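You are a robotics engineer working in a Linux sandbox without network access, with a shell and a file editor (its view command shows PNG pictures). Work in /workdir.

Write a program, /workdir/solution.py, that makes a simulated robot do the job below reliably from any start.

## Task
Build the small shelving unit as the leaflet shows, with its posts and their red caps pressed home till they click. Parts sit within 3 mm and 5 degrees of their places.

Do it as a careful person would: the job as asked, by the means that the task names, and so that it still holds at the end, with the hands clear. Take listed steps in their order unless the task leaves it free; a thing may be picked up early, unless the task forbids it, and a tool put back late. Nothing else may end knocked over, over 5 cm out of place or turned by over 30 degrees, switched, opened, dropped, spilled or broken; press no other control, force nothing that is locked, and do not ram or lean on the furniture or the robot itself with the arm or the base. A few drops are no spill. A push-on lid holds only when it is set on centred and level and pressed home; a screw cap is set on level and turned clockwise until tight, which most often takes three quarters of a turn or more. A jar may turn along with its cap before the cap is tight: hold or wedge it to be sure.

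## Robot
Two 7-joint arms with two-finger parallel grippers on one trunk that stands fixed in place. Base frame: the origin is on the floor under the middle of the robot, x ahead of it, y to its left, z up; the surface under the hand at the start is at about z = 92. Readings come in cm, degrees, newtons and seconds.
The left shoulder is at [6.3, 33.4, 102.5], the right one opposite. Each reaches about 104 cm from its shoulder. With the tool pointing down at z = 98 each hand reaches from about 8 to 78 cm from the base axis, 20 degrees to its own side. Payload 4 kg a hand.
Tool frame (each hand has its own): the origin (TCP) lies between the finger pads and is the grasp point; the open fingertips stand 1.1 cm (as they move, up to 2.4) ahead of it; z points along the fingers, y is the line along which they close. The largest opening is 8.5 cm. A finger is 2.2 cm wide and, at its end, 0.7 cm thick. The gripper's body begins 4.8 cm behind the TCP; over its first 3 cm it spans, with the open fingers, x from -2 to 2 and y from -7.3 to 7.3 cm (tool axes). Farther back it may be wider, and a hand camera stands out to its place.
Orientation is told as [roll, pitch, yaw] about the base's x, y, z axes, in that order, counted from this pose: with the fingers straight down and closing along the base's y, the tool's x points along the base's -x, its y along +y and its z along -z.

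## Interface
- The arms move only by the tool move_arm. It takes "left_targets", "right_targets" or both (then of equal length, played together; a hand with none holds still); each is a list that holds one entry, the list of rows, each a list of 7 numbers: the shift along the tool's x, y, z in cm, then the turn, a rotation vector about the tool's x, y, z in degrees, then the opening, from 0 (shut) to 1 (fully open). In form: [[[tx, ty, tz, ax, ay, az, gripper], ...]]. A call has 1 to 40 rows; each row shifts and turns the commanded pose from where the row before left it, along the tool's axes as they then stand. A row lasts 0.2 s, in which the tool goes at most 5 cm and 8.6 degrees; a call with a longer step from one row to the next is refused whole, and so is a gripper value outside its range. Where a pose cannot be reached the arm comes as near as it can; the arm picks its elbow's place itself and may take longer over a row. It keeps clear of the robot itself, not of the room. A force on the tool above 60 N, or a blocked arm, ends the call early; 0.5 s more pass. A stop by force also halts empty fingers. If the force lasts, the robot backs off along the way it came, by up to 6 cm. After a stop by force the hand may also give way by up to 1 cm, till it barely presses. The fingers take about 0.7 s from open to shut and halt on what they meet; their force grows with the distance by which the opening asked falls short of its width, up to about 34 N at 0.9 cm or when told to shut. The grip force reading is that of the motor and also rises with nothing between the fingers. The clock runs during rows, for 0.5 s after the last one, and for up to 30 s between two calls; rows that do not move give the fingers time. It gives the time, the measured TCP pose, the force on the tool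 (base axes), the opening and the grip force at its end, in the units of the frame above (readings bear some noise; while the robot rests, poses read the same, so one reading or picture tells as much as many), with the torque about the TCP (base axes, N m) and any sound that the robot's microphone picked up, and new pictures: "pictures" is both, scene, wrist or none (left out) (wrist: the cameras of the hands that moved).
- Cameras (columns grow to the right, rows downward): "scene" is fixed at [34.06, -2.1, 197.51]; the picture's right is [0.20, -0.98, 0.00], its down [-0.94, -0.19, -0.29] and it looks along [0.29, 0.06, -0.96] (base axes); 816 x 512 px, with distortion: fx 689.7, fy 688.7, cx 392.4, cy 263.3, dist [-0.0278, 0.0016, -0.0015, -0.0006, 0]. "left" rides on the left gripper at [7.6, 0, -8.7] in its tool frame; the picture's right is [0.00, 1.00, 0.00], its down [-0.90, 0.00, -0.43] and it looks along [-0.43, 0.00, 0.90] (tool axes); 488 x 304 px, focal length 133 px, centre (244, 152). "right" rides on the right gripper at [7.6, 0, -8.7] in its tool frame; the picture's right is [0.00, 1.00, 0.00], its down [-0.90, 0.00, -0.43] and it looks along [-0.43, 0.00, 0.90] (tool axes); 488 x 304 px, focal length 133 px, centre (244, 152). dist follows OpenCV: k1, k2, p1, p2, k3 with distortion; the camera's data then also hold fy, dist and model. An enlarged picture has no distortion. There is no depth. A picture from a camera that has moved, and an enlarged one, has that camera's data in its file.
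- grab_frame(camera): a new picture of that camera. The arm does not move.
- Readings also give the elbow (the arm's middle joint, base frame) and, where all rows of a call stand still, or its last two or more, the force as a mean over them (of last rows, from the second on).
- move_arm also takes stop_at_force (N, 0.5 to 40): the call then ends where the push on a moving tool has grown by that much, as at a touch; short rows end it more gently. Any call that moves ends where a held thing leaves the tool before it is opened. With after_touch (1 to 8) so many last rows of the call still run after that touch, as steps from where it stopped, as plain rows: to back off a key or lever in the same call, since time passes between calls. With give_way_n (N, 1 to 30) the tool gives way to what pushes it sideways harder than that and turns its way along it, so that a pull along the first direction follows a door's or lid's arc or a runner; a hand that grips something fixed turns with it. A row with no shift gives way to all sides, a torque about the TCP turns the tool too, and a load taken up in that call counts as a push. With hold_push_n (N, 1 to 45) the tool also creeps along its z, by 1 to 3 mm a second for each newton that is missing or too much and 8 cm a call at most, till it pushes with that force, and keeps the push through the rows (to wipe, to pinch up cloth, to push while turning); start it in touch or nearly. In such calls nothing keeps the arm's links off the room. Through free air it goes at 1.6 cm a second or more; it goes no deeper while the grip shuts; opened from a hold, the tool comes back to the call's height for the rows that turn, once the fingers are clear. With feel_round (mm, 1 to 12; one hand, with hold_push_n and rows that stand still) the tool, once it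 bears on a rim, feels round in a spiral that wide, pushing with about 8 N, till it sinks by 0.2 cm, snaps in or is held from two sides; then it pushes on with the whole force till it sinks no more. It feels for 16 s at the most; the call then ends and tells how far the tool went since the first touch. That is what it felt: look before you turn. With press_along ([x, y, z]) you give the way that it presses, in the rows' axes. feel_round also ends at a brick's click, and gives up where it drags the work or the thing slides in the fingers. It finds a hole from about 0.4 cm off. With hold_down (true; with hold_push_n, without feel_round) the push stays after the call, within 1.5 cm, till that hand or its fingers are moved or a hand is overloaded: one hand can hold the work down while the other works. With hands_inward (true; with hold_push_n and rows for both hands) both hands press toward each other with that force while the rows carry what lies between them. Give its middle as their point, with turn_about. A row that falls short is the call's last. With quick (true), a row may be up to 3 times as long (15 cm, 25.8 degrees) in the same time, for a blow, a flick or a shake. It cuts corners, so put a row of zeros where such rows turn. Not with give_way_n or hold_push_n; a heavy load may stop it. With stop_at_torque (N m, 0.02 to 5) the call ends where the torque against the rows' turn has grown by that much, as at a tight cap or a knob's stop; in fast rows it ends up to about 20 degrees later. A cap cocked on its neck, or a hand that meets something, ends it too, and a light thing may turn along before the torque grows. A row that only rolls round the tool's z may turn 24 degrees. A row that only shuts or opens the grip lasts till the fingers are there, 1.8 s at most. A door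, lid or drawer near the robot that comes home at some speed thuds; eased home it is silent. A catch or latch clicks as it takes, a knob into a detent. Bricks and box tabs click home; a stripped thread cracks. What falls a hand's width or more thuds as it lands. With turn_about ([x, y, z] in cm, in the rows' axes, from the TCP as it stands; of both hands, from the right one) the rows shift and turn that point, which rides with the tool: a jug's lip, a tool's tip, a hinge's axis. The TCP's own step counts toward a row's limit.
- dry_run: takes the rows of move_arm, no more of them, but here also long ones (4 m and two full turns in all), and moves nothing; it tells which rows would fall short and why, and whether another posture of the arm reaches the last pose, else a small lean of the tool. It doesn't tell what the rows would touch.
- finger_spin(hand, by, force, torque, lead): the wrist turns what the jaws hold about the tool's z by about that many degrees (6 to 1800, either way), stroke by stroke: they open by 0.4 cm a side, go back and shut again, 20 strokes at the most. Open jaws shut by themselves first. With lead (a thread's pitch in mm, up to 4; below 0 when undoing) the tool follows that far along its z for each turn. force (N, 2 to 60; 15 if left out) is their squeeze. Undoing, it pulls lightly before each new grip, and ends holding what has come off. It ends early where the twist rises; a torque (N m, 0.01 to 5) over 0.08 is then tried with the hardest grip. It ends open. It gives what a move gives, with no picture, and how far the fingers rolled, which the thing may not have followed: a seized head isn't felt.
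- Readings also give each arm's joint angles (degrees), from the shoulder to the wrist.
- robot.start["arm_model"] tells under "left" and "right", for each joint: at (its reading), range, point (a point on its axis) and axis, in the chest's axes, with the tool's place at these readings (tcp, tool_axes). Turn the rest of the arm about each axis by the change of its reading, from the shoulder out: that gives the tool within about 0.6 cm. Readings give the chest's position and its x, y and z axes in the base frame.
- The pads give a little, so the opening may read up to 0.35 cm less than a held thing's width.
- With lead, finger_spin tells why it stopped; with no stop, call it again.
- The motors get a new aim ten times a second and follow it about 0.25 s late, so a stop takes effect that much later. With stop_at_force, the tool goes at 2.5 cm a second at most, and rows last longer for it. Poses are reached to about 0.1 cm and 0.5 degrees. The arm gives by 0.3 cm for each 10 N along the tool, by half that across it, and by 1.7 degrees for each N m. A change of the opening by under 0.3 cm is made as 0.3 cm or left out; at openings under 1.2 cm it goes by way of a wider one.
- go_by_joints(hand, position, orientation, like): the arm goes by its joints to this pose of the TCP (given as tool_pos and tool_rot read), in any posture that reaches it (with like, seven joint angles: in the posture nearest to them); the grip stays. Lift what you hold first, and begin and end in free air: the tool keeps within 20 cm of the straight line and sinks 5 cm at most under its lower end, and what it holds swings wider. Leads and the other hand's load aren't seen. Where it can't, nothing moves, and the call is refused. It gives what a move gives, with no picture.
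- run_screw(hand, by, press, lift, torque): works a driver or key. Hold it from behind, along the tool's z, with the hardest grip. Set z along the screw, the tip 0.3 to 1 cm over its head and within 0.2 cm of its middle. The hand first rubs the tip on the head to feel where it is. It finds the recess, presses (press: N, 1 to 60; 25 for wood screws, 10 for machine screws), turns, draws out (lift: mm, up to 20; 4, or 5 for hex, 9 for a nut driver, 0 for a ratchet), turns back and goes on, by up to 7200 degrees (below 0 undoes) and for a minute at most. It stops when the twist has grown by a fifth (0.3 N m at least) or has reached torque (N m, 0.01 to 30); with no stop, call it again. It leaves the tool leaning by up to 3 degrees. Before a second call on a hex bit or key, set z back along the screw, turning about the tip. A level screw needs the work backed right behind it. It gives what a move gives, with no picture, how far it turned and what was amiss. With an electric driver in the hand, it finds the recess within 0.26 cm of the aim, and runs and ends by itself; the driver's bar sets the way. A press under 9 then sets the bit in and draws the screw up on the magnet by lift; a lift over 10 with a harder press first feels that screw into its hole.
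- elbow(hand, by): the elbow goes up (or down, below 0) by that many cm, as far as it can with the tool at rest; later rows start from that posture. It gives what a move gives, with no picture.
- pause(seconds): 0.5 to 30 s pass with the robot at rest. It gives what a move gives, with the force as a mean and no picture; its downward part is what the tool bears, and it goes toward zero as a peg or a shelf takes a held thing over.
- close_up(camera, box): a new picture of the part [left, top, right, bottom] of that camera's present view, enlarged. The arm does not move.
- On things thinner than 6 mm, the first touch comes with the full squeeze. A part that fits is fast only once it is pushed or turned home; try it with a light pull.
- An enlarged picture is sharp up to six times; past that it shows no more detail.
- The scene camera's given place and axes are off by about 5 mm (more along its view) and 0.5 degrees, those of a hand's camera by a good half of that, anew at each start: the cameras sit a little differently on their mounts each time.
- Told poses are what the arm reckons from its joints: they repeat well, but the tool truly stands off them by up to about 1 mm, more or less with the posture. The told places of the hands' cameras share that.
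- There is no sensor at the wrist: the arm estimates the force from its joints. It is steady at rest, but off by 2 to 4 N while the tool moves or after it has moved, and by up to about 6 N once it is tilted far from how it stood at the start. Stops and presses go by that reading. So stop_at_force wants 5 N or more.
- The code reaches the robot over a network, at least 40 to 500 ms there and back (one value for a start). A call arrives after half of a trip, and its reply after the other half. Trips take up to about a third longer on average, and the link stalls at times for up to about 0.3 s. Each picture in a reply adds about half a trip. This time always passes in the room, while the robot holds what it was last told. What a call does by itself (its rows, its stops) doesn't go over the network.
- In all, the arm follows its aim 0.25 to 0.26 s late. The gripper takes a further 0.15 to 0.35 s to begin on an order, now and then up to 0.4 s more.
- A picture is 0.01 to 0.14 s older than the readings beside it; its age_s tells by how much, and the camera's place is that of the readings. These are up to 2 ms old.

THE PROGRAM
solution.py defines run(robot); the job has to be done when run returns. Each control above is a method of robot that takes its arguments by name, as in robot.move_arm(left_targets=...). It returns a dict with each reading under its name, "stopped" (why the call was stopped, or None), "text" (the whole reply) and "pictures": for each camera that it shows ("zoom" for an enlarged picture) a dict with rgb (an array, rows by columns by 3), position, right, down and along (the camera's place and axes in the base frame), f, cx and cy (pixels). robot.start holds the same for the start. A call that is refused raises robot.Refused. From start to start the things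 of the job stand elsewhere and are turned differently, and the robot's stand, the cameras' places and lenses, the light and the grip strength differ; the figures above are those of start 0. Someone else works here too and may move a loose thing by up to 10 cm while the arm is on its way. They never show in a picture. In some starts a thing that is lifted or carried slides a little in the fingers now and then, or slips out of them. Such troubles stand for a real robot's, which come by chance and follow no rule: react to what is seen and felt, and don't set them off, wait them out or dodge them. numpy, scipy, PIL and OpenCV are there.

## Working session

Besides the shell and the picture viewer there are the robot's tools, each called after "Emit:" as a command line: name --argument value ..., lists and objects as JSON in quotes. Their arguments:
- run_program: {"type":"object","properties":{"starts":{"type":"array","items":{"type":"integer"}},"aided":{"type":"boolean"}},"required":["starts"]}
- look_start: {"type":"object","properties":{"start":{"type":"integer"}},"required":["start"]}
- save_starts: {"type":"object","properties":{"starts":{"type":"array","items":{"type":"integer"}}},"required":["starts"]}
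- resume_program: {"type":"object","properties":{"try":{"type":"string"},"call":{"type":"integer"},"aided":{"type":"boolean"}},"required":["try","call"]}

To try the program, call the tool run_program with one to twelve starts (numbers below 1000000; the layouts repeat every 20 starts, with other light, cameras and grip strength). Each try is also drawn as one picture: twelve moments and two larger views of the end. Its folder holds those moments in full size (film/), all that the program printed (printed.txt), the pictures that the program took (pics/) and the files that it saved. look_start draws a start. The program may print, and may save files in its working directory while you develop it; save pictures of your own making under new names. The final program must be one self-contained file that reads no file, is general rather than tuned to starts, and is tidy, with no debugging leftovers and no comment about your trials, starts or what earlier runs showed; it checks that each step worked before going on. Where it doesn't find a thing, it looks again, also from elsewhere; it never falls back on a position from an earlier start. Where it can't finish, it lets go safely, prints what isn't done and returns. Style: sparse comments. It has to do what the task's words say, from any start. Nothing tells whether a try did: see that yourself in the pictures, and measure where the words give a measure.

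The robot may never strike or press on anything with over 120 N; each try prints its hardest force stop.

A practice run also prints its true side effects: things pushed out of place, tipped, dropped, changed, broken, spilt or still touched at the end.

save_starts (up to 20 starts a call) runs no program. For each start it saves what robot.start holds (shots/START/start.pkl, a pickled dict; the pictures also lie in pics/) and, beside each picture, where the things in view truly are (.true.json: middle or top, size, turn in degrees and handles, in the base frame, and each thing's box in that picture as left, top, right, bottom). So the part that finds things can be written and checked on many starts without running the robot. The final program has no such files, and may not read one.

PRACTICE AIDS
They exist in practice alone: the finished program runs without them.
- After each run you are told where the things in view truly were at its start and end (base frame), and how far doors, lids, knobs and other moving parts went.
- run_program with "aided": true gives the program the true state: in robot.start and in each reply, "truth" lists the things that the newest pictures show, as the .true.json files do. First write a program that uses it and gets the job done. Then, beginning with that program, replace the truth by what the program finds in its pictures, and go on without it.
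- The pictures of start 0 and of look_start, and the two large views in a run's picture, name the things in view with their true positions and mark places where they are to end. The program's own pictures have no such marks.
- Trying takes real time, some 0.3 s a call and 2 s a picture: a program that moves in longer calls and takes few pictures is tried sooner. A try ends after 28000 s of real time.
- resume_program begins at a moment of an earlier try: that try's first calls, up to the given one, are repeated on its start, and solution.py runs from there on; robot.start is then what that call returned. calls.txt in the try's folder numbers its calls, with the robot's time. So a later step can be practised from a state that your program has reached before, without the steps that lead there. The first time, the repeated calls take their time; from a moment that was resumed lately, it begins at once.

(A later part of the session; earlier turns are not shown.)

View /workdir/pics/m.png

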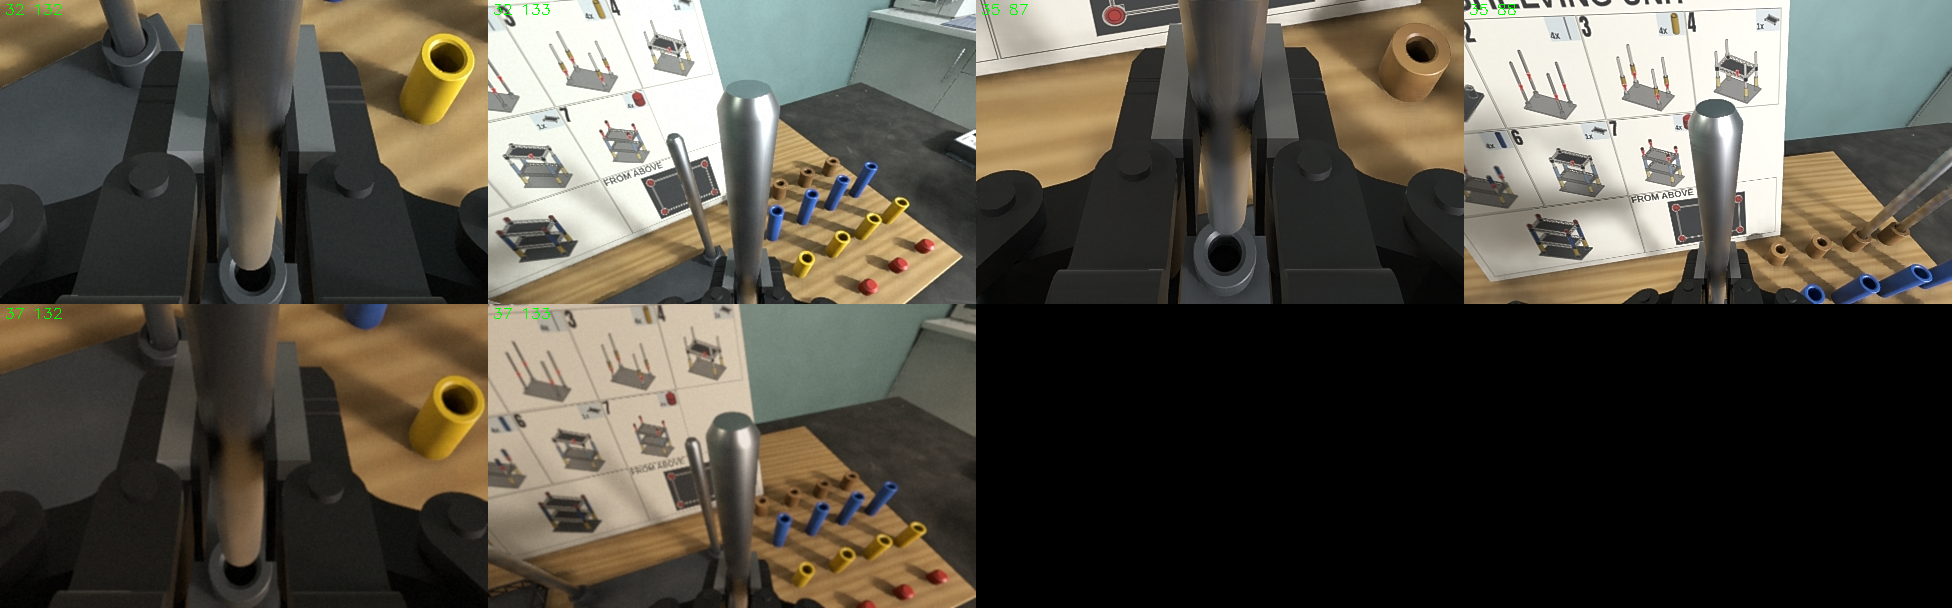

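```bash
cd /workdir; ls; ls dev runs; wc -l dev/*.py solution.py; cat dev/a_geom.py
```

```text
dev
pics
runs
shots
solution.py
start0
dev:
a_geom.py
b_motion.py
c_vision.py
d_scene.py
e_build.py
fake.py
grip.py
kin0.py
lib0.py
mk.sh
mont.py
show.py
tv.py
vis0.py
x_mech.py
x_shelf.py
x_stat.py
x_stat2.py
x_survey.py
z_log.py

runs:
002_start6
003_start6
004_start6
005_start8
006_start6
007_start6
008_start6
009_start6
010_start1
010_start12
010_start7
011_start0
011_start10
011_start11
011_start2
011_start3
011_start4
011_start5
011_start9
012_start13
012_start17
012_start2
012_start3
012_start5
012_start9
013_start22
013_start27
014_start30
014_start31
014_start32
014_start33
014_start34
014_start35
014_start36
014_start37
014_start38
014_start39
   181 dev/a_geom.py
   264 dev/b_motion.py
   267 dev/c_vision.py
   121 dev/d_scene.py
   348 dev/e_build.py
    44 dev/fake.py
    21 dev/grip.py
    32 dev/kin0.py
    47 dev/lib0.py
    12 dev/mont.py
    14 dev/show.py
    24 dev/tv.py
    24 dev/vis0.py
   122 dev/x_mech.py
    23 dev/x_shelf.py
   125 dev/x_stat.py
   117 dev/x_stat2.py
    14 dev/x_survey.py
    65 dev/z_log.py
  1246 solution.py
  3111 total
"""Builds the small shelving unit: posts, short spacers, shelf, long spacers, shelf, caps.

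Lengths are in cm and angles in degrees. Poses are 4x4 matrices in the base frame; a part's
own frame has its origin in the middle of its foot and z along its axis.
"""
import itertools
from dataclasses import dataclass

import cv2
import numpy as np
from scipy import ndimage, optimize
from scipy.spatial.transform import Rotation

UP = np.array([0.0, 0.0, 1.0])
DOWN_TOOL = np.diag([-1.0, 1.0, -1.0])
TABLE_Z = 92.0
FULL_OPENING = 8.5

# The kit: radius and height of its round parts, and where the four corner tubes are.
ROUND = {"post": (0.6, 19.0), "short spacer": (0.98, 4.5), "long spacer": (0.98, 6.5),
         "cap": (0.95, 1.8), "holder": (1.25, 2.8), "peg": (0.6, 2.0)}
CORNERS = np.array([[9.0, 5.0, 0.0], [-9.0, 5.0, 0.0], [-9.0, -5.0, 0.0], [9.0, -5.0, 0.0]])
PLATE = np.array([22.0, 14.0, 0.8])
SOCKET_RADIUS, SOCKET_TOP = 1.13, 3.0
SLEEVE_RADIUS, SHELF_HEIGHT, SHELF_FLOOR, RAIL_RADIUS = 1.08, 2.2, 0.3, 0.2
BORE, CHAMFER = 0.65, 0.15
POST_BEVEL, CAP_BEVEL = (0.2, 0.33), (0.35, 0.35)
LEAFLET, LEAFLET_LEAN = np.array([30.0, 41.6, 0.0]), 31.0


class Trouble(Exception):
    """A step could not be done."""


class Astray(Trouble):
    """A part is not where it was thought to be."""


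def turn(axis, degrees):
    return Rotation.from_euler(axis, degrees, degrees=True).as_matrix()


def pose(position=(0, 0, 0), rotation=np.eye(3)):
    out = np.eye(4)
    out[:3, :3], out[:3, 3] = rotation, position
    return out


CAMERA = pose([7.6, 0, -8.7], turn("y", -25.5) @ turn("z", 90))
PICTURE, FOCUS = np.array([488, 304]), 133.0
LEAFLET_SHEET = pose(UP * 0.8, turn("y", LEAFLET_LEAN - 90)) @ pose([LEAFLET[0] / 2, 0, 0])


def apply(frame, points):
    return np.asarray(points, float) @ frame[:3, :3].T + frame[:3, 3]


def shifted(frame, by):
    return pose(frame[:3, 3] + by, frame[:3, :3])


def nudged(frame, six):
    """The frame after a shift and a turn (radians) along its own axes."""
    return frame @ pose(six[:3], Rotation.from_rotvec(six[3:]).as_matrix())


def unit(v):
    return v / np.linalg.norm(v, axis=-1, keepdims=True)


def angle_between(a, b):
    return np.degrees(np.arccos(np.clip(unit(a) @ unit(b), -1, 1)))


def hand_rotation(heading, tilt):
    """Fingers lean from straight down toward the heading, with the camera on the upper side."""
    return turn("z", heading) @ turn("y", -tilt) @ DOWN_TOOL @ turn("z", 180)


def between(a, b, step, degrees):
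    """Poses on the straight way from a to b, without a."""
    spin = Rotation.from_matrix(a[:3, :3].T @ b[:3, :3]).as_rotvec()
    shift = b[:3, 3] - a[:3, 3]
    n = int(np.ceil(max(np.linalg.norm(shift) / step, np.degrees(np.linalg.norm(spin)) / degrees, 1e-6)))
    return [pose(a[:3, 3] + shift * t, a[:3, :3] @ Rotation.from_rotvec(spin * t).as_matrix())
            for t in np.arange(1, n + 1) / n]


def ring(radius, z, count=16):
    a = np.arange(count) * 2 * np.pi / count
    return np.stack([radius * np.cos(a), radius * np.sin(a), np.full(count, float(z))], 1)


def box_points(low, high, step=1.3):
    ticks = [np.linspace(a, b, int(np.ceil(abs(b - a) / step)) + 1) for a, b in zip(low, high)]
    return np.array(list(itertools.product(*ticks)))


@dataclass
class Solid:
    """A cylinder (size: radius, height) or a box (size: three lengths) standing on its frame."""
    frame: np.ndarray
    size: tuple

    def distance(self, points):
        p = (points - self.frame[:3, 3]) @ self.frame[:3, :3]
        axial = np.abs(p[..., 2] - self.size[-1] / 2) - self.size[-1] / 2
        if len(self.size) == 2:
            d = [np.hypot(p[..., 0], p[..., 1]) - self.size[0], axial]
        else:
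            d = [np.abs(p[..., 0]) - self.size[0] / 2, np.abs(p[..., 1]) - self.size[1] / 2, axial]
        return np.sqrt(sum(np.maximum(x, 0) ** 2 for x in d)) + np.minimum(np.maximum.reduce(d), 0)

    def points(self):
        if len(self.size) == 2:
            heights = np.linspace(0, self.size[1], int(self.size[1] / 1.5) + 2)
            return apply(self.frame, np.vstack([ring(self.size[0], z, 8) for z in heights]))
        x, y, z = self.size
        return apply(self.frame, box_points((-x / 2, -y / 2, 0), (x / 2, y / 2, z), 2.5))


@dataclass(eq=False)
class Part:
    kind: str
    frame: np.ndarray

    @property
    def height(self):
        return ROUND[self.kind][1] if self.kind in ROUND else SHELF_HEIGHT if self.kind == "shelf" else SOCKET_TOP

    @property
    def foot(self):
        return self.frame[:3, 3]

    @property
    def axis(self):
        return self.frame[:3, 2]

    @property
    def middle(self):
        return self.foot + self.axis * self.height / 2

    @property
    def upright(self):
        return self.axis[2] > 0.97

    def core(self):
        """Points on the part's axis, or on those of its corner tubes."""
        along = np.outer(np.linspace(0.8, self.height - 0.8, int(self.height / 1.6) + 1), UP)
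        return apply(self.frame, along if self.kind in ROUND else (CORNERS[:, None] + along).reshape(-1, 3))

    def points(self):
        return np.vstack([solid.points() for solid in self.solids()])

    def solids(self):
        if self.kind in ROUND:
            return [Solid(self.frame, ROUND[self.kind])]
        if self.kind == "leaflet":
            return [Solid(self.frame @ LEAFLET_SHEET @ pose(-UP), (LEAFLET[0] + 1.5, LEAFLET[1] + 1.5, 1.2))]
        if self.kind == "base":
            boxes, radius = [((0, 0, 0), tuple(PLATE))], SOCKET_RADIUS
        else:
            (x, y, _), wall = CORNERS[0], 2 * RAIL_RADIUS
            boxes, radius = [((0, 0, 0), (2 * x, 2 * y, SHELF_FLOOR))], SLEEVE_RADIUS
            for side in (1, -1):
                boxes += [((0, side * y, 0), (2 * x, wall, SHELF_HEIGHT)), ((side * x, 0, 0), (wall, 2 * y, SHELF_HEIGHT))]
        return ([Solid(self.frame @ pose(place), size) for place, size in boxes]
                + [Solid(self.frame @ pose(corner), (radius, self.height)) for corner in CORNERS])


def clearance(points, solids, far=12.0):
    """Least distance, up to far, from each set of points (last two axes) to any of the solids."""
    sets = points.reshape(-1, *points.shape[-2:])
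    centres = sets.mean(1)
    sizes = np.linalg.norm(sets - centres[:, None], axis=2).max(1)
    least = np.full(len(sets), far)
    for solid in solids:
        near = solid.distance(centres) - sizes < least
        if near.any():
            least[near] = np.minimum(least[near], solid.distance(sets[near]).min(1))
    return least.reshape(points.shape[:-2])
```

```bash
cd /workdir; cat dev/b_motion.py
```

```text
def finger_tip(width):
    return -3.35 + np.sqrt(5.7 ** 2 - (width / 2 - 0.67) ** 2)


def hand_pieces(width):
    """Convex pieces of the hand, each as points in the tool frame; the two pads come first."""
    tip, inner = finger_tip(width), width / 2
    hinge = np.array([inner + 0.65, tip - 4.85])
    knuckle = np.array([5.7 + 0.06 * width, -6.9 - 0.22 * width])

    def link(a, b, half, thick):
        return np.array([[x, y + dy, z] for y, z in np.linspace(a, b, 6)
                         for x in (-half, 0, half) for dy in (-thick, thick)])

    finger = [np.vstack([box_points((-1.1, inner, tip - 3.75), (1.1, inner + 0.75, tip)),
                         box_points((-0.8, inner + 1.4, tip - 3.75), (0.8, inner + 1.4, tip - 0.8))]),
              link(hinge + (0.4, 1.1), (1.3, -8.4), 1.95, 0.7),
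              link(hinge + (1.8, 0.2), knuckle, 1.4, 0.7),
              link(knuckle, (3.0, -9.0), 1.4, 0.7)]
    pieces = [piece * (1, side, 1) for piece in finger for side in (1, -1)]
    return pieces + [box_points((-1.6, -2.5, -10.5), (1.6, 2.5, -4.8), 1.7),
                     np.vstack([ring(3.8, z) for z in np.arange(-26.4, -10, 2.0)]),
                     box_points((-5.7, -2.7, -12.4), (-3.0, 2.7, -8.5)),
                     box_points((3.5, -4.7, -17.0), (7.9, 4.7, -14.4), 2.4),
                     box_points((6.5, -1.3, -11.5), (9.6, 1.3, -8.2), 1.7)]


class Chain:
    """Kinematics of one arm; every method works on a batch of postures."""

    def __init__(self, start, side):
        model = start["arm_model"][side]
        chest, origin = np.array(start["chest axes"]), np.array(start["chest position"])
        self.zero, self.range = np.array(model["at"]), np.array(model["range"])
        self.axes = unit(np.array(model["axis"]) @ chest)
        self.points = np.array(model["point"]) @ chest + origin
        self.tcp = np.array(model["tcp"]) @ chest + origin
        self.rotation = Rotation.from_matrix((np.array(model["tool_axes"]) @ chest).T).as_matrix()
        self.cross = np.array([np.cross(np.eye(3), a) for a in self.axes])

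    def forward(self, q):
        change = np.radians(q - self.zero)
        rot, shift = np.tile(np.eye(3), (len(q), 1, 1)), np.zeros((len(q), 3))
        points, axes = [], []
        for i, k in enumerate(self.cross):
            points.append(rot @ self.points[i] + shift)
            axes.append(rot @ self.axes[i])
            a = change[:, i, None, None]
            rot = rot @ (np.eye(3) + np.sin(a) * k + (1 - np.cos(a)) * (k @ k))
            shift = points[-1] - rot @ self.points[i]
        return rot @ self.tcp + shift, rot @ self.rotation, np.stack(points, 1), np.stack(axes, 1)

    def solve(self, q, goal, steps):
        """Least joint motion toward the goal poses, which is also how the robot follows rows."""
        for _ in range(steps):
            tcp, rot, points, axes = self.forward(q)
            miss = np.hstack([(goal[..., :3, 3] - tcp) / 30,
                              Rotation.from_matrix(goal[..., :3, :3] @ rot.transpose(0, 2, 1)).as_rotvec()])
            jac = np.concatenate([np.cross(axes, tcp[:, None] - points) / 30, axes], 2)
            step = (jac @ np.linalg.solve(jac.transpose(0, 2, 1) @ jac + 1e-4 * np.eye(6), miss[..., None]))[..., 0]
            q = q + np.degrees(step / np.maximum(1, np.abs(step).max(1, keepdims=True) / 0.5))
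        return q, 30 * np.linalg.norm(miss, axis=1)

    def inside(self, q):
        return np.all((q > self.range[:, 0] + 4) & (q < self.range[:, 1] - 4), 1) & (q[:, 3] > 14)

    def strain(self, q):
        """Grows toward the joints' ends, a straight wrist or elbow and a low or twisted elbow."""
        room = np.minimum(q - self.range[:, 0], self.range[:, 1] - q)
        wanted = np.array([30, 20, 30, 14, 30, 14, 30])
        elbow = self.forward(q)[2][:, 3, 2] - self.points[1, 2]
        return (np.sum(np.maximum(0, 1 - room / wanted) ** 2, 1) * 12
                + np.maximum(0, 1 - q[:, 5] / 35) ** 2 * 10 + (q[:, 2] / 55) ** 2
                + np.maximum(0, 1 - q[:, 3] / 40) ** 2 * 10
                + np.maximum(0, 1 - elbow / 32) ** 2 * 20)

    def links(self, q):
        """Points along the upper arm and the forearm."""
        joints = self.forward(q)[2]
        t = np.linspace(0, 1, 8)[1:, None]
        return np.concatenate([joints[:, a, None] * (1 - t) + joints[:, b, None] * t for a, b in ((1, 3), (3, 5))], 1)


@dataclass
class Plan:
    cost: float
    choice: int
    path: list
    first: np.ndarray
    last: np.ndarray


class Arm:
    LINK_RADIUS = 6.0

    def __init__(self, robot, side):
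        self.robot, self.side = robot, side
        self.outward = 1 if side == "left" else -1
        self.mount = np.zeros(6)
        self.chain = Chain(robot.start, side)
        self.opening = 1.0
        self.load = None
        self.clicks = 0
        self.read(robot.start)
        self.aim = self.frame
        self.resting = self.solids()

    def read(self, reply):
        self.frame = pose(reply[self.side + "_tool_pos"], turn("xyz", reply[self.side + "_tool_rot"]) @ DOWN_TOOL)
        self.q = np.array(reply[self.side + "_joint angles"])
        self.width = reply[self.side + "_grip_width"]
        self.force = np.array(reply[self.side + "_contact_force"])
        self.stopped = reply["stopped"]
        self.clicks += any(line.startswith("heard") and ("snap" in line or "click" in line)
                           for line in reply["text"].splitlines())
        if self.load is not None and (self.width < 0.1 or "left the tool" in (self.stopped or "")):
            kind, self.load, self.aim = self.load.kind, None, self.frame
            raise Astray(f"the {kind} slipped from the fingers")

    def play(self, rows, **options):
        for i in range(0, len(rows), 40):
            self.read(self.robot.move_arm(**{self.side + "_targets": [rows[i:i + 40]]}, pictures="none", **options))
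            if self.stopped:
                along_line = "row's line" in self.stopped
                self.aim = pose(self.frame[:3, 3], self.aim[:3, :3]) if along_line else self.frame
                break

    def line(self, goal, step=3.0, **options):
        rows = []
        for frame in between(self.aim, goal, step, 7.0):
            move = np.linalg.inv(self.aim) @ frame
            spin = Rotation.from_matrix(move[:3, :3]).as_rotvec(degrees=True)
            rows.append([*move[:3, 3].tolist(), *spin.tolist(), self.opening])
            self.aim = frame
        self.play(rows, **options)

    def lift(self, height, step=3.0, **options):
        self.line(shifted(self.aim, UP * height), step, **options)

    def trim(self, goal, step=1.0, **options):
        """In free air: brings the measured pose, rather than the commanded one, to the goal."""
        self.line(goal @ np.linalg.inv(self.frame) @ self.aim, step, **options)

    def grip(self, width):
        self.opening = float(np.clip(width / FULL_OPENING, 0, 1))
        self.play([[0.0] * 6 + [self.opening]])

    def push_down(self, force, **options):
        down = (self.aim[:3, :3].T @ -UP).tolist()
        self.play([[0.0] * 6 + [self.opening]] * 5, hold_push_n=force, press_along=down, **options)
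        self.aim = pose(self.frame[:3, 3], self.aim[:3, :3])

    def held(self):
        return Part(self.load.kind, self.frame @ self.load.frame)

    def look(self, points, margin, masked=True):
        """An enlarged picture that takes in the points with a margin round them."""
        points = (points[:, None] + np.vstack([np.eye(3), -np.eye(3)]) * margin).reshape(-1, 3)
        local = apply(np.linalg.inv(self.frame @ CAMERA), points)
        pixels = local[:, :2] / np.maximum(local[:, 2:], 0.5) * FOCUS + PICTURE / 2
        low, high = pixels.min(0).clip(0, PICTURE), pixels.max(0).clip(0, PICTURE)
        share = np.clip(np.max((high - low) / PICTURE), 0.2, 1.0)
        return self.view((low + high) / 2, share, np.linalg.norm(local.mean(0)), masked)

    def view(self, middle, share, distance, masked=True):
        half = PICTURE / 2 * share
        middle = np.clip(middle, half, PICTURE - half)
        box = np.round([*(middle - half), *(middle + half)]).astype(int).tolist()
        return View(self.robot.close_up(camera=self.side, box=box)["pictures"]["zoom"], self, distance, masked)

    def swing(self, goal, q):
        angles = Rotation.from_matrix(goal[:3, :3] @ DOWN_TOOL).as_euler("xyz", degrees=True)
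        self.read(self.robot.go_by_joints(hand=self.side, position=goal[:3, 3].tolist(),
                                          orientation=angles.tolist(), like=q.tolist()))
        self.aim = self.frame if self.stopped else goal

    def outline(self):
        """Points of the hand and of what it holds, in the tool frame."""
        return np.vstack(hand_pieces(self.width) + ([] if self.load is None else [self.load.points()]))

    def solids(self):
        """This arm as an obstacle for the other one."""
        joints = self.chain.forward(self.q[None])[2][0]
        out = []
        for a, b, radius in ((joints[1], joints[3], 6.5), (joints[3], joints[5], 6.5), (joints[5], self.frame[:3, 3], 9.0)):
            rot = Rotation.align_vectors([b - a], [UP])[0].as_matrix()
            out.append(Solid(pose(a - 5 * unit(b - a), rot), (radius, np.linalg.norm(b - a) + 10)))
        return out

    def plans(self, paths, solids, costs=None):
        """Postures in which the hand can follow one of the paths (equally long lists of poses), best first."""
        paths = np.array(paths)
        q, choice = [], []
        for i, path in enumerate(paths):
            wrist = path[0, :3, 3] - 31 * path[0, :3, 2] - self.chain.points[1]
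            azimuth = np.degrees(np.arctan2(wrist[1], wrist[0])) * self.chain.axes[0, 2]
            for swivel, roll in itertools.product((-55, -25, 0, 25, 55), (-60, 60)):
                q.append([azimuth + 0.6 * swivel, 30, swivel, 85, roll, 65, 0])
                choice.append(i)
        q, choice = np.array(q), np.array(choice)
        first = (self.chain.solve(q, paths[choice, 0], 25)[0] + 180) % 360 - 180
        q, worst, good = first, np.zeros(len(q)), np.ones(len(q), bool)
        for k in range(paths.shape[1]):
            q, miss = self.chain.solve(q, paths[choice, k], 4)
            room = clearance(self.chain.links(q), solids) - self.LINK_RADIUS
            good &= self.chain.inside(q) & (miss < 0.2) & (room > 1.0) & (q[:, 5] > 10)
            worst = np.maximum(worst, self.chain.strain(q) + np.maximum(0, 4 - room) * 0.5)
        total = worst + (0 if costs is None else np.asarray(costs)[choice])
        return [Plan(total[i], choice[i], list(paths[choice[i]]), first[i], q[i]) for i in np.argsort(total) if good[i]]

    def swing_is_clear(self, a, b, solids, margin):
        q = np.linspace(a, b, int(np.abs(b - a).max() / 2.5) + 2)
        tcp, rot = self.chain.forward(q)[:2]
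        if np.linalg.norm(tcp - np.linspace(tcp[0], tcp[-1], len(q)), axis=1).max() > 7:
            return False
        if tcp[:, 2].min() < min(tcp[0, 2], tcp[-1, 2]) - 3:
            return False
        room = clearance(self.outline()[::2] @ rot.transpose(0, 2, 1) + tcp[:, None], solids)
        return room.min() > margin and clearance(self.chain.links(q), solids).min() > self.LINK_RADIUS + 0.5

    def route(self, plan, legs, detour, solids):
        """Stops on a bowed way to the plan's start, with the joints changing evenly; None if it isn't clear."""
        goal = plan.path[0]
        ends = np.array([apply(frame, self.outline()) for frame in (self.frame, goal)])
        margin = min(2.0, clearance(ends, solids).min() - 1.0)
        stops, last = [], self.q
        for share in np.arange(1, legs + 1) / legs:
            frame, q = goal, plan.first
            if share < 1:
                guess = (self.q + (plan.first - self.q) * share)[None]
                position = self.frame[:3, 3] * (1 - share) + goal[:3, 3] * share
                position += np.sqrt(np.sin(np.pi * share)) * np.array([-detour[0], 0, detour[1]])
                frame = pose(position, self.chain.forward(guess)[1][0])
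                (q,), miss = self.chain.solve(guess, frame, 12)
                if miss[0] > 0.2 or not self.chain.inside(q[None])[0]:
                    return None
            if not self.swing_is_clear(last, q, solids, margin):
                return None
            stops.append((frame, q))
            last = q
        return stops

    def travel(self, plans, solids):
        """Goes by the joints to the start of the best plan that has a clear way; returns that plan or None."""
        ways = [(1, (0, 0)), (3, (0, 0)), (4, (3, 3)), (5, (0, 8)), (5, (10, 4)), (5, (8, 12)), (6, (20, 5)), (6, (18, 16))]
        plans = sorted(plans, key=lambda p: p.cost + np.abs(p.first - self.q).sum() / 100)
        for group in (plans[:3], plans[3:40:4]):
            for (legs, detour), plan in itertools.product(ways, group):
                stops = self.route(plan, legs, detour, solids)
                if stops and self.follow(stops):
                    return plan
        return None

    def follow(self, stops):
        try:
            for frame, q in stops:
                self.swing(frame, q)
                if self.stopped:
                    return False
        except self.robot.Refused:
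            return False
        return True
```

```bash
cd /workdir; cat dev/c_vision.py
```

```text
def ramp(x, low, high):
    return np.clip((x - low) / (high - low), 0, 1)


def above_most(x):
    return ramp(x - np.percentile(x, 85), 0, 0.07)


FEATURES = {
    "yellow": lambda r, g, b: ramp((g - b) / (g + 12), 0.42, 0.76),
    "blue": lambda r, g, b: ramp((b - r) / (b + 12), 0.1, 0.55),
    "red": lambda r, g, b: ramp((r - g) / (r + 12), 0.28, 0.6),
    "brown": lambda r, g, b: above_most((r - g) / (r + 12)),
    "wood": lambda r, g, b: ramp((r - b) / (r + 12), 0.18, 0.4),
    "white": lambda r, g, b: ramp(b / (r + 12), 0.6, 0.85) * ramp(b, 60, 130),
    "dark": lambda r, g, b: -np.log(r + g + 30),
    "any": lambda r, g, b: np.log(np.dstack([r, g, b]) + 15),
}
FEATURES["paired"] = FEATURES["any"]
COLOURS = {"short spacer": "yellow", "long spacer": "blue", "cap": "red"}


def strokes(start, end, count):
    """Cuts the way between two batches of values into so many strokes of five values each."""
    share = ((np.arange(count)[:, None] + np.linspace(0.1, 0.9, 5)) / count)[..., None]
    return start[:, None, None] * (1 - share) + end[:, None, None] * share


def curve(start, end, count):
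    """Strokes between two places given as (radius, angle, height)."""
    ends = [np.stack(np.broadcast_arrays(*place), -1) for place in (start, end)]
    radius, angle, height = np.moveaxis(strokes(*ends, count), -1, 0)
    return np.stack([radius * np.cos(angle), radius * np.sin(angle), height], -1)


def rim(eye, radius, length, depth=0.0):
    """A circle in that end of a cylinder which faces the eye."""
    above = eye[:, 2] > length / 2
    height = np.where(above, length - depth, depth)
    return curve((radius, 0, height), (radius, np.where(above, 2, -2) * np.pi, height), 4)


def tangents(eye, radius):
    facing = np.arctan2(eye[:, 1], eye[:, 0])
    half = np.arccos(radius / np.maximum(np.hypot(eye[:, 0], eye[:, 1]), radius))
    return facing + half, facing - half


def flanks(eye, radius, low, high, count):
    """The straight edges of a cylinder, in pairs: the right ones, then the left ones."""
    right, left = tangents(eye, radius)
    return np.concatenate([curve((radius, right, low), (radius, right, high), count),
                           curve((radius, left, high), (radius, left, low), count)[:, ::-1]], 1)


def ends(eye, radius, length, top=(0, 0), bottom=(0, 0)):
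    """The curved edges of a cylinder whose ends may be bevelled by (radius, length)."""
    right, left = tangents(eye, radius)
    arcs = []
    for (inward, along), z, sign, start, end in ((top, length, 1, right, left), (bottom, 0, -1, left, right)):
        flat = along * np.hypot(eye[:, 0], eye[:, 1]) > inward * np.abs(eye[:, 2] - z)
        r, height, beyond = radius - inward * flat, z - sign * along * ~flat, sign * (eye[:, 2] - z) > 0
        arcs.append(curve((r, start, height), (r, end + sign * 2 * np.pi * beyond, height), 3))
    return np.concatenate(arcs, 1)


def tube(eye, radius, length, count, bevel=(0, 0)):
    return np.concatenate([flanks(eye, radius, 0, length - bevel[1], count), ends(eye, radius, length, bevel)], 1)


def slab(eye, size, count, margin=0.0):
    """Silhouette of a flat box, seen from above."""
    corners = np.sign(CORNERS) * size / 2
    lines = []
    for a, b in zip(corners, np.roll(corners, -1, 0)):
        way = unit(b - a)
        level = np.outer((eye - a) @ np.cross(way, UP) < 0, UP * size[2])
        lines.append(strokes(a + way * margin + level, b - way * margin + level, count))
    return np.concatenate(lines, 1)


def within(frame, eye, lines):
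    return apply(frame, lines(apply(np.linalg.inv(frame), eye)))


def outline(kind, eye, close=False):
    """(feature, strokes) that eyes at these places in a part's frame see; the feature lies to their left."""
    if kind in ROUND:
        radius, length = ROUND[kind]
        if kind == "post":
            return [("paired", flanks(eye, radius, POST_BEVEL[1], length - POST_BEVEL[1], 6)),
                    ("any", ends(eye, radius, length, POST_BEVEL, POST_BEVEL)),
                    ("any", rim(eye, radius - POST_BEVEL[0], length))]
        if kind == "holder":
            return [("brown", tube(eye, radius, length, 1))]
        if kind == "cap":
            return [("red", tube(eye, radius, length, 1, CAP_BEVEL))]
        lines = [(COLOURS[kind], tube(eye, radius, length, 2)), ("dark", rim(eye, BORE, length, CHAMFER))]
        if close:
            # The glossy sides lose their colour when they are seen at a slant.
            lines += [("any", flanks(eye, radius, 0, length / 2, 1)), ("any", ends(eye, radius, length)),
                      ("any", rim(eye, radius, length))]
        return lines
    if kind == "leaflet":
        return [("white", within(LEAFLET_SHEET, eye, lambda e: slab(e, LEAFLET, 4)))]
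    if kind == "socket":
        return [("dark", rim(eye, BORE, SOCKET_TOP, CHAMFER))]
    if kind == "base":
        return [("dark", slab(eye, PLATE, 3))] + [("dark", rim(eye, BORE, SOCKET_TOP, CHAMFER) + c) for c in CORNERS]
    lines = [("dark", slab(eye, 2 * CORNERS[0] + 2 * RAIL_RADIUS, 2, 2.0))]
    for a, b in zip(CORNERS, np.roll(CORNERS, -1, 0)):
        way, length = unit(b - a), np.linalg.norm(b - a)
        rail = pose(a + UP * (SHELF_HEIGHT - RAIL_RADIUS), np.array([UP, np.cross(way, UP), way]).T)
        lines += [("dark", within(rail, eye, lambda e: flanks(e, RAIL_RADIUS, 1.5, length - 1.5, 2))),
                  ("dark", tube(eye - a, SLEEVE_RADIUS, SHELF_HEIGHT, 1) + a),
                  ("any", rim(eye, BORE, SHELF_HEIGHT, CHAMFER) + a)]
    return lines


class View:
    """One picture of a hand's camera."""

    def __init__(self, picture, arm, distance, masked=True):
        self.arm, self.scale = arm, picture["f"] / distance
        self.rgb = picture["rgb"].astype(np.float32)
        axes = np.array([picture["right"], picture["down"], picture["along"]]).T
        self.told = pose(picture["position"], Rotation.from_matrix(axes).as_matrix())
        self.f, self.centre = picture["f"], np.float32([picture["cx"], picture["cy"]]) - 0.5
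        self.maps = {}
        self.hidden = np.zeros(self.rgb.shape[:2], np.uint8)
        for piece in hand_pieces(arm.width)[:9] if masked else ():
            pixels = self.project(apply(arm.frame, piece))
            cv2.fillConvexPoly(self.hidden, cv2.convexHull(pixels.clip(-9999, 9999).astype(np.int32)), 1)

    @property
    def frame(self):
        return nudged(self.told, self.arm.mount)

    def pixels(self, local):
        return local[..., :2] / np.maximum(local[..., 2:], 1e-3) * self.f + self.centre

    def project(self, points):
        return self.pixels(apply(np.linalg.inv(self.frame), points))

    def covers(self, kind, frames):
        points = Part(kind, np.eye(4)).core() @ frames[:, :3, :3].transpose(0, 2, 1) + frames[:, None, :3, 3]
        return np.any(np.all(np.abs(self.project(points) / PICTURE - 0.5) < 0.5, 2), 1) | (kind == "socket")

    def sample(self, feature, blur, pixels):
        if (feature, blur) not in self.maps:
            image = cv2.GaussianBlur(FEATURES[feature](*cv2.split(self.rgb)), (0, 0), blur)
            image[self.hidden > 0] = np.nan
            self.maps[feature, blur] = image
        flat = pixels.reshape(len(pixels), -1, 2).clip(-9, 9999)
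        values = cv2.remap(self.maps[feature, blur], flat, None, cv2.INTER_LINEAR, borderValue=(np.nan,) * 4)
        return values.reshape(*pixels.shape[:-1], -1)

    def match(self, kind, frames, blur):
        """For each pose: the mean contrast along the part's outline, and the share of it that is in sight."""
        local = np.linalg.inv(self.frame) @ frames
        eye = -np.einsum("nji,nj->ni", local[:, :3, :3], local[:, :3, 3])
        blur = 2 ** (np.round(2 * np.log2(max(0.7, blur * self.scale))) / 2)
        scores, seen, weights = [], [], []
        for feature, lines in outline(kind, eye, self.scale > 20):
            points = lines.reshape(len(lines), -1, 3) @ local[:, :3, :3].transpose(0, 2, 1) + local[:, None, :3, 3]
            points = points.reshape(lines.shape).astype(np.float32)
            pixels = self.pixels(points)
            way = np.gradient(pixels, axis=2)
            length = np.linalg.norm(way, axis=-1, keepdims=True) + 1e-6
            left = way[..., ::-1] * np.float32([1, -1]) / length * float(1.2 * blur + 0.4)
            step = self.sample(feature, blur, pixels + left) - self.sample(feature, blur, pixels - left)
            seen.append(np.isfinite(step[..., 0]).mean(2))
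            step = np.nan_to_num(step).mean(2)
            step = step[..., 0] if step.shape[-1] == 1 else np.sqrt(np.mean(step ** 2, -1))
            if feature == "paired":
                step = np.tile(np.sqrt(np.prod(np.split(step, 2, 1), 0)), 2)
            scores.append(step / (np.abs(step) + 0.25))
            weights.append(np.clip(length.sum((2, 3)) * points[:, :, 2, 2] / self.f, 1e-6, 1.5))
        return [np.average(np.hstack(values), 1, np.hstack(weights)) for values in (scores, seen)]


def rate(kind, views, frames, blur):
    """How well each pose explains the views, from about 0 to 0.7."""
    sums = np.zeros((2, len(frames)))
    for view in views:
        inside = np.flatnonzero(view.covers(kind, frames))
        for batch in np.array_split(inside, len(inside) // 2000 + 1) if len(inside) else ():
            sums[:, batch] += view.match(kind, frames[batch], blur)
    return mean_score(*sums, len(views))


def mean_score(total, seen, count):
    return total / np.maximum(seen + 0.1, min(0.4 * count, 1.3))


def middles(kind, frames):
    return frames[:, :3, 3] + frames[:, :3, 2] * Part(kind, frames[0]).height / 2


def refine(part, views, spread, finest=0.04, effort=70, stiffness=0.002, riders=()):
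    """The best pose near the part's, and its score; spread holds shifts and turns about its own middle.

    Riders are other parts that move with it.
    """
    spread = np.array([*spread[:3], *np.radians(spread[3:])])
    free = np.flatnonzero(spread)
    middle = pose(UP * part.height / 2)
    sights = [(view, other.kind, np.linalg.inv(part.frame) @ other.frame) for view in views for other in (part, *riders)
              if view.covers(other.kind, other.frame[None])[0]]
    if not sights:
        return part, 0.0

    def frames(samples):
        six = np.zeros((len(samples), 6))
        six[:, free] = samples * spread[free]
        moves = np.tile(np.eye(4), (len(six), 1, 1))
        moves[:, :3, :3], moves[:, :3, 3] = Rotation.from_rotvec(six[:, 3:]).as_matrix(), six[:, :3]
        return part.frame @ middle @ moves @ np.linalg.inv(middle)

    def weigh(batch, blur):
        return np.sum([view.match(kind, batch @ place, blur) for view, kind, place in sights], 0)

    random = np.random.default_rng(0)
    best, cover = np.zeros(len(free)), np.eye(len(free))
    for blur in np.geomspace(max(0.4 * spread[:3].max(), finest), finest, 8 + 2 * len(free)):
        samples = np.vstack([best, random.multivariate_normal(best, cover, effort * len(free))])
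        total, seen = weigh(frames(samples), blur)
        score = total / (seen.mean() + 0.1) - stiffness * np.sum(samples ** 2, 1)
        elite = samples[np.argsort(-score)[:len(samples) // 8]]
        cover = 0.3 * cover + (elite - best).T @ (elite - best) / len(elite)
        best = elite.mean(0)
    frame = frames(best[None])
    return Part(part.kind, frame[0]), mean_score(*weigh(frame, finest), len(views))[0]


def search(kind, views, frames, blur, spread, count):
    """The best few poses among the frames, refined, with their scores; no two are in the same place."""
    scores, places, found = rate(kind, views, frames, blur), middles(kind, frames), []
    for _ in range(count):
        best = np.argmax(scores)
        found.append(refine(Part(kind, frames[best]), views, spread, 0.08, 30))
        for place in (places[best], found[-1][0].middle):
            scores[np.linalg.norm(places - place, axis=1) < 3.5 * blur] = -1
    return sorted(found, key=lambda pair: -pair[1])


def calibrate(base, views, arms):
    """Finds the base, the board's height and how each camera sits on its mount from the sockets in all views."""
    marks = []
    for view, corner in itertools.product(views, CORNERS):
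        socket, score = refine(Part("socket", base.frame @ pose(corner)), [view], (0.35, 0.35, 0, 0, 0, 0))
        if score > 0.3:
            mouth = UP * (SOCKET_TOP - CHAMFER)
            marks.append((view, corner + mouth, view.project(socket.foot + mouth)))

    def misses(x):
        frame = nudged(base.frame, [*x[:3], 0, 0, x[3]])
        for arm, mount in zip(arms, x[4:].reshape(-1, 6)):
            arm.mount = mount
        off = [(view.project(apply(frame, point)) - pixel) / view.f / 0.002 for view, point, pixel in marks]
        return np.concatenate(off + [arm.mount / np.repeat([0.25, 0.005], 3) for arm in arms])

    fit = optimize.least_squares(misses, np.zeros(4 + 6 * len(arms)), loss="soft_l1", f_scale=2.0, x_scale="jac")
    good = np.sum(np.abs(misses(fit.x)[:2 * len(marks)]).reshape(-1, 2).max(1) < 4)
    return Part("base", nudged(base.frame, [*fit.x[:3], 0, 0, fit.x[3]])), good
```

```bash
cd /workdir; cat dev/d_scene.py
```

```text
KIT = {"shelf": 2, "long spacer": 4, "short spacer": 4, "cap": 4, "post": 4}
STANDS = {"post": "holder", "short spacer": "peg", "long spacer": "peg"}
SURE = {"base": 0.4, "stack": 0.2, "leaflet": 0.2, "shelf": 0.32, "holder": 0.24, "post": 0.22,
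        "short spacer": 0.3, "long spacer": 0.3, "cap": 0.3}
TABLE_TOP = Solid(pose([58, 5, TABLE_Z - 10]), (66, 130, 10))


def spots(floor, step, rotations, rise=0.0):
    """Poses all over the top of a flat solid."""
    x, y, z = floor.size
    points = apply(floor.frame, box_points((-x / 2, -y / 2, z + rise), (x / 2, y / 2, z + rise), step))
    frames = np.tile(np.eye(4), (len(rotations), len(points), 1, 1))
    frames[..., :3, 3], frames[..., :3, :3] = points, np.array(rotations)[:, None]
    return frames.reshape(-1, 4, 4)


def yaws(start, stop, step, first=np.eye(3)):
    return [turn("z", angle) @ first for angle in np.arange(start, stop, step)]


class Scene:
    """What is known to be on the table."""

    def __init__(self):
        self.board = self.base = None
        self.fixed, self.loose, self.built = [], [], []

    @property
    def level(self):
        return self.base.foot[2]

    @property
    def parts(self):
        return [self.base] + self.fixed + self.loose + self.built

    def solids(self, without=()):
        table = Solid(pose([60, 0, TABLE_Z - 10]), (300, 300, 10))
        if self.base is None:
            return [table, Solid(pose([80, 0, TABLE_Z]), (70, 300, 21.5))]
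        return [table, self.board] + [solid for part in self.parts if part not in without for solid in part.solids()]

    def find_base(self, views):
        frames = spots(TABLE_TOP, 2.5, yaws(0, 180, 12), rise=1.0)
        base, score = search("base", views, frames, 1.2, (1.2, 1.2, 0.8, 0, 0, 5), 3)[0]
        if score < SURE["base"]:
            return False
        self.set_base(base, views)
        frames = spots(self.board, 2.5, yaws(-60, 61, 10))
        leaflet, score = search("leaflet", views, frames, 1.5, (1.5, 1.5, 0, 0, 0, 5), 2)[0]
        self.fixed = [leaflet] if score > SURE["leaflet"] else []
        return True

    def set_base(self, base, views):
        """Also outlines the board, as the patch of wood at the level of the base."""
        self.base = base
        x, y = np.meshgrid(np.arange(20, 105, 0.5), np.arange(-65, 75, 0.5))
        points = np.dstack([x, y, np.full_like(x, self.level)])
        wood = [view.sample("wood", 1.0, view.project(points).astype(np.float32))[..., 0] for view in views]
        labels = ndimage.label(ndimage.binary_opening(np.fmin.reduce(wood) > 0.5))[0]
        patch = labels == np.argmax(np.bincount(labels.ravel(), labels.ravel() > 0))
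        middle, size, angle = cv2.minAreaRect(points[patch][:, :2].astype(np.float32))
        self.board = Solid(pose([*middle, self.level - 3], turn("z", angle)), (size[0] + 0.5, size[1] + 0.5, 3))
        for part in self.fixed + self.loose:
            part.frame[2, 3] = self.level

    def sight_stack(self, views, play):
        """Where the base with all that is built on it is seen, by how much that differs, and the score."""
        riders = [part for part in self.built if part.kind == "post"] + [part for part in self.built[4:][-4:]]
        seen, score = refine(self.base, views, (play, play, 0, 0, 0, 4 * play), 0.06, 30, riders=riders)
        return seen, np.linalg.norm(seen.core() - self.base.core(), axis=1).max(), score

    def move_stack(self, base):
        for part in self.built:
            part.frame = base.frame @ np.linalg.inv(self.base.frame) @ part.frame
        self.base = base

    def is_free(self, kind, frames, without=()):
        core = Part(kind, np.eye(4)).core() @ frames[:, :3, :3].transpose(0, 2, 1) + frames[:, None, :3, 3]
        stands = [part for part in self.fixed if part.kind == STANDS.get(kind)]
        return clearance(core, self.solids([*without, *stands]), 1.0) > 0.25

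    def missing(self, kind):
        return KIT[kind] - sum(part.kind == kind for part in self.loose + self.built)

    def gather(self, kind, found):
        for part, score in found:
            if self.missing(kind) and score > SURE[kind] and self.is_free(kind, part.frame[None])[0]:
                self.loose.append(part)

    def find_standing(self, kind, views):
        if kind == "shelf":
            frames, blur, spread = spots(self.board, 2.5, yaws(0, 180, 12)), 1.0, (1.2, 1.2, 0.5, 0, 0, 5)
        else:
            frames, blur, spread = spots(self.board, 1.0, [np.eye(3)]), 0.5, (0.5, 0.5, 0, 0, 0, 0)
        frames = frames[self.is_free(kind, frames)]
        found = search("holder" if kind == "post" else kind, views, frames, blur, spread, self.missing(kind) + 3)
        if kind == "post":
            found = [refine(Part(kind, holder.frame), views, (0.2, 0.2, 0, 0, 0, 0), 0.08)
                     for holder, score in found if score > SURE["holder"]]
        for part, _ in found:
            part.frame[2, 3] = self.level
        self.gather(kind, found)

    def find_kit(self, views):
        for kind in KIT:
            if self.missing(kind):
                self.find_standing(kind, views)
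        return not any(map(self.missing, KIT))

    def add_stands(self):
        self.fixed += [Part(STANDS[part.kind], part.frame.copy()) for part in self.loose if part.kind in STANDS]

    def take_stock(self, views, seat):
        """Forgets loose parts that have gone and looks for all that are missing."""
        for part in list(self.loose):
            seen, score = refine(part, views, (0.3, 0.3, 0, 0, 0, 1.5 * (part.kind == "shelf")), 0.08)
            if score < SURE[part.kind]:
                self.loose.remove(part)
        self.find_kit(views)
```

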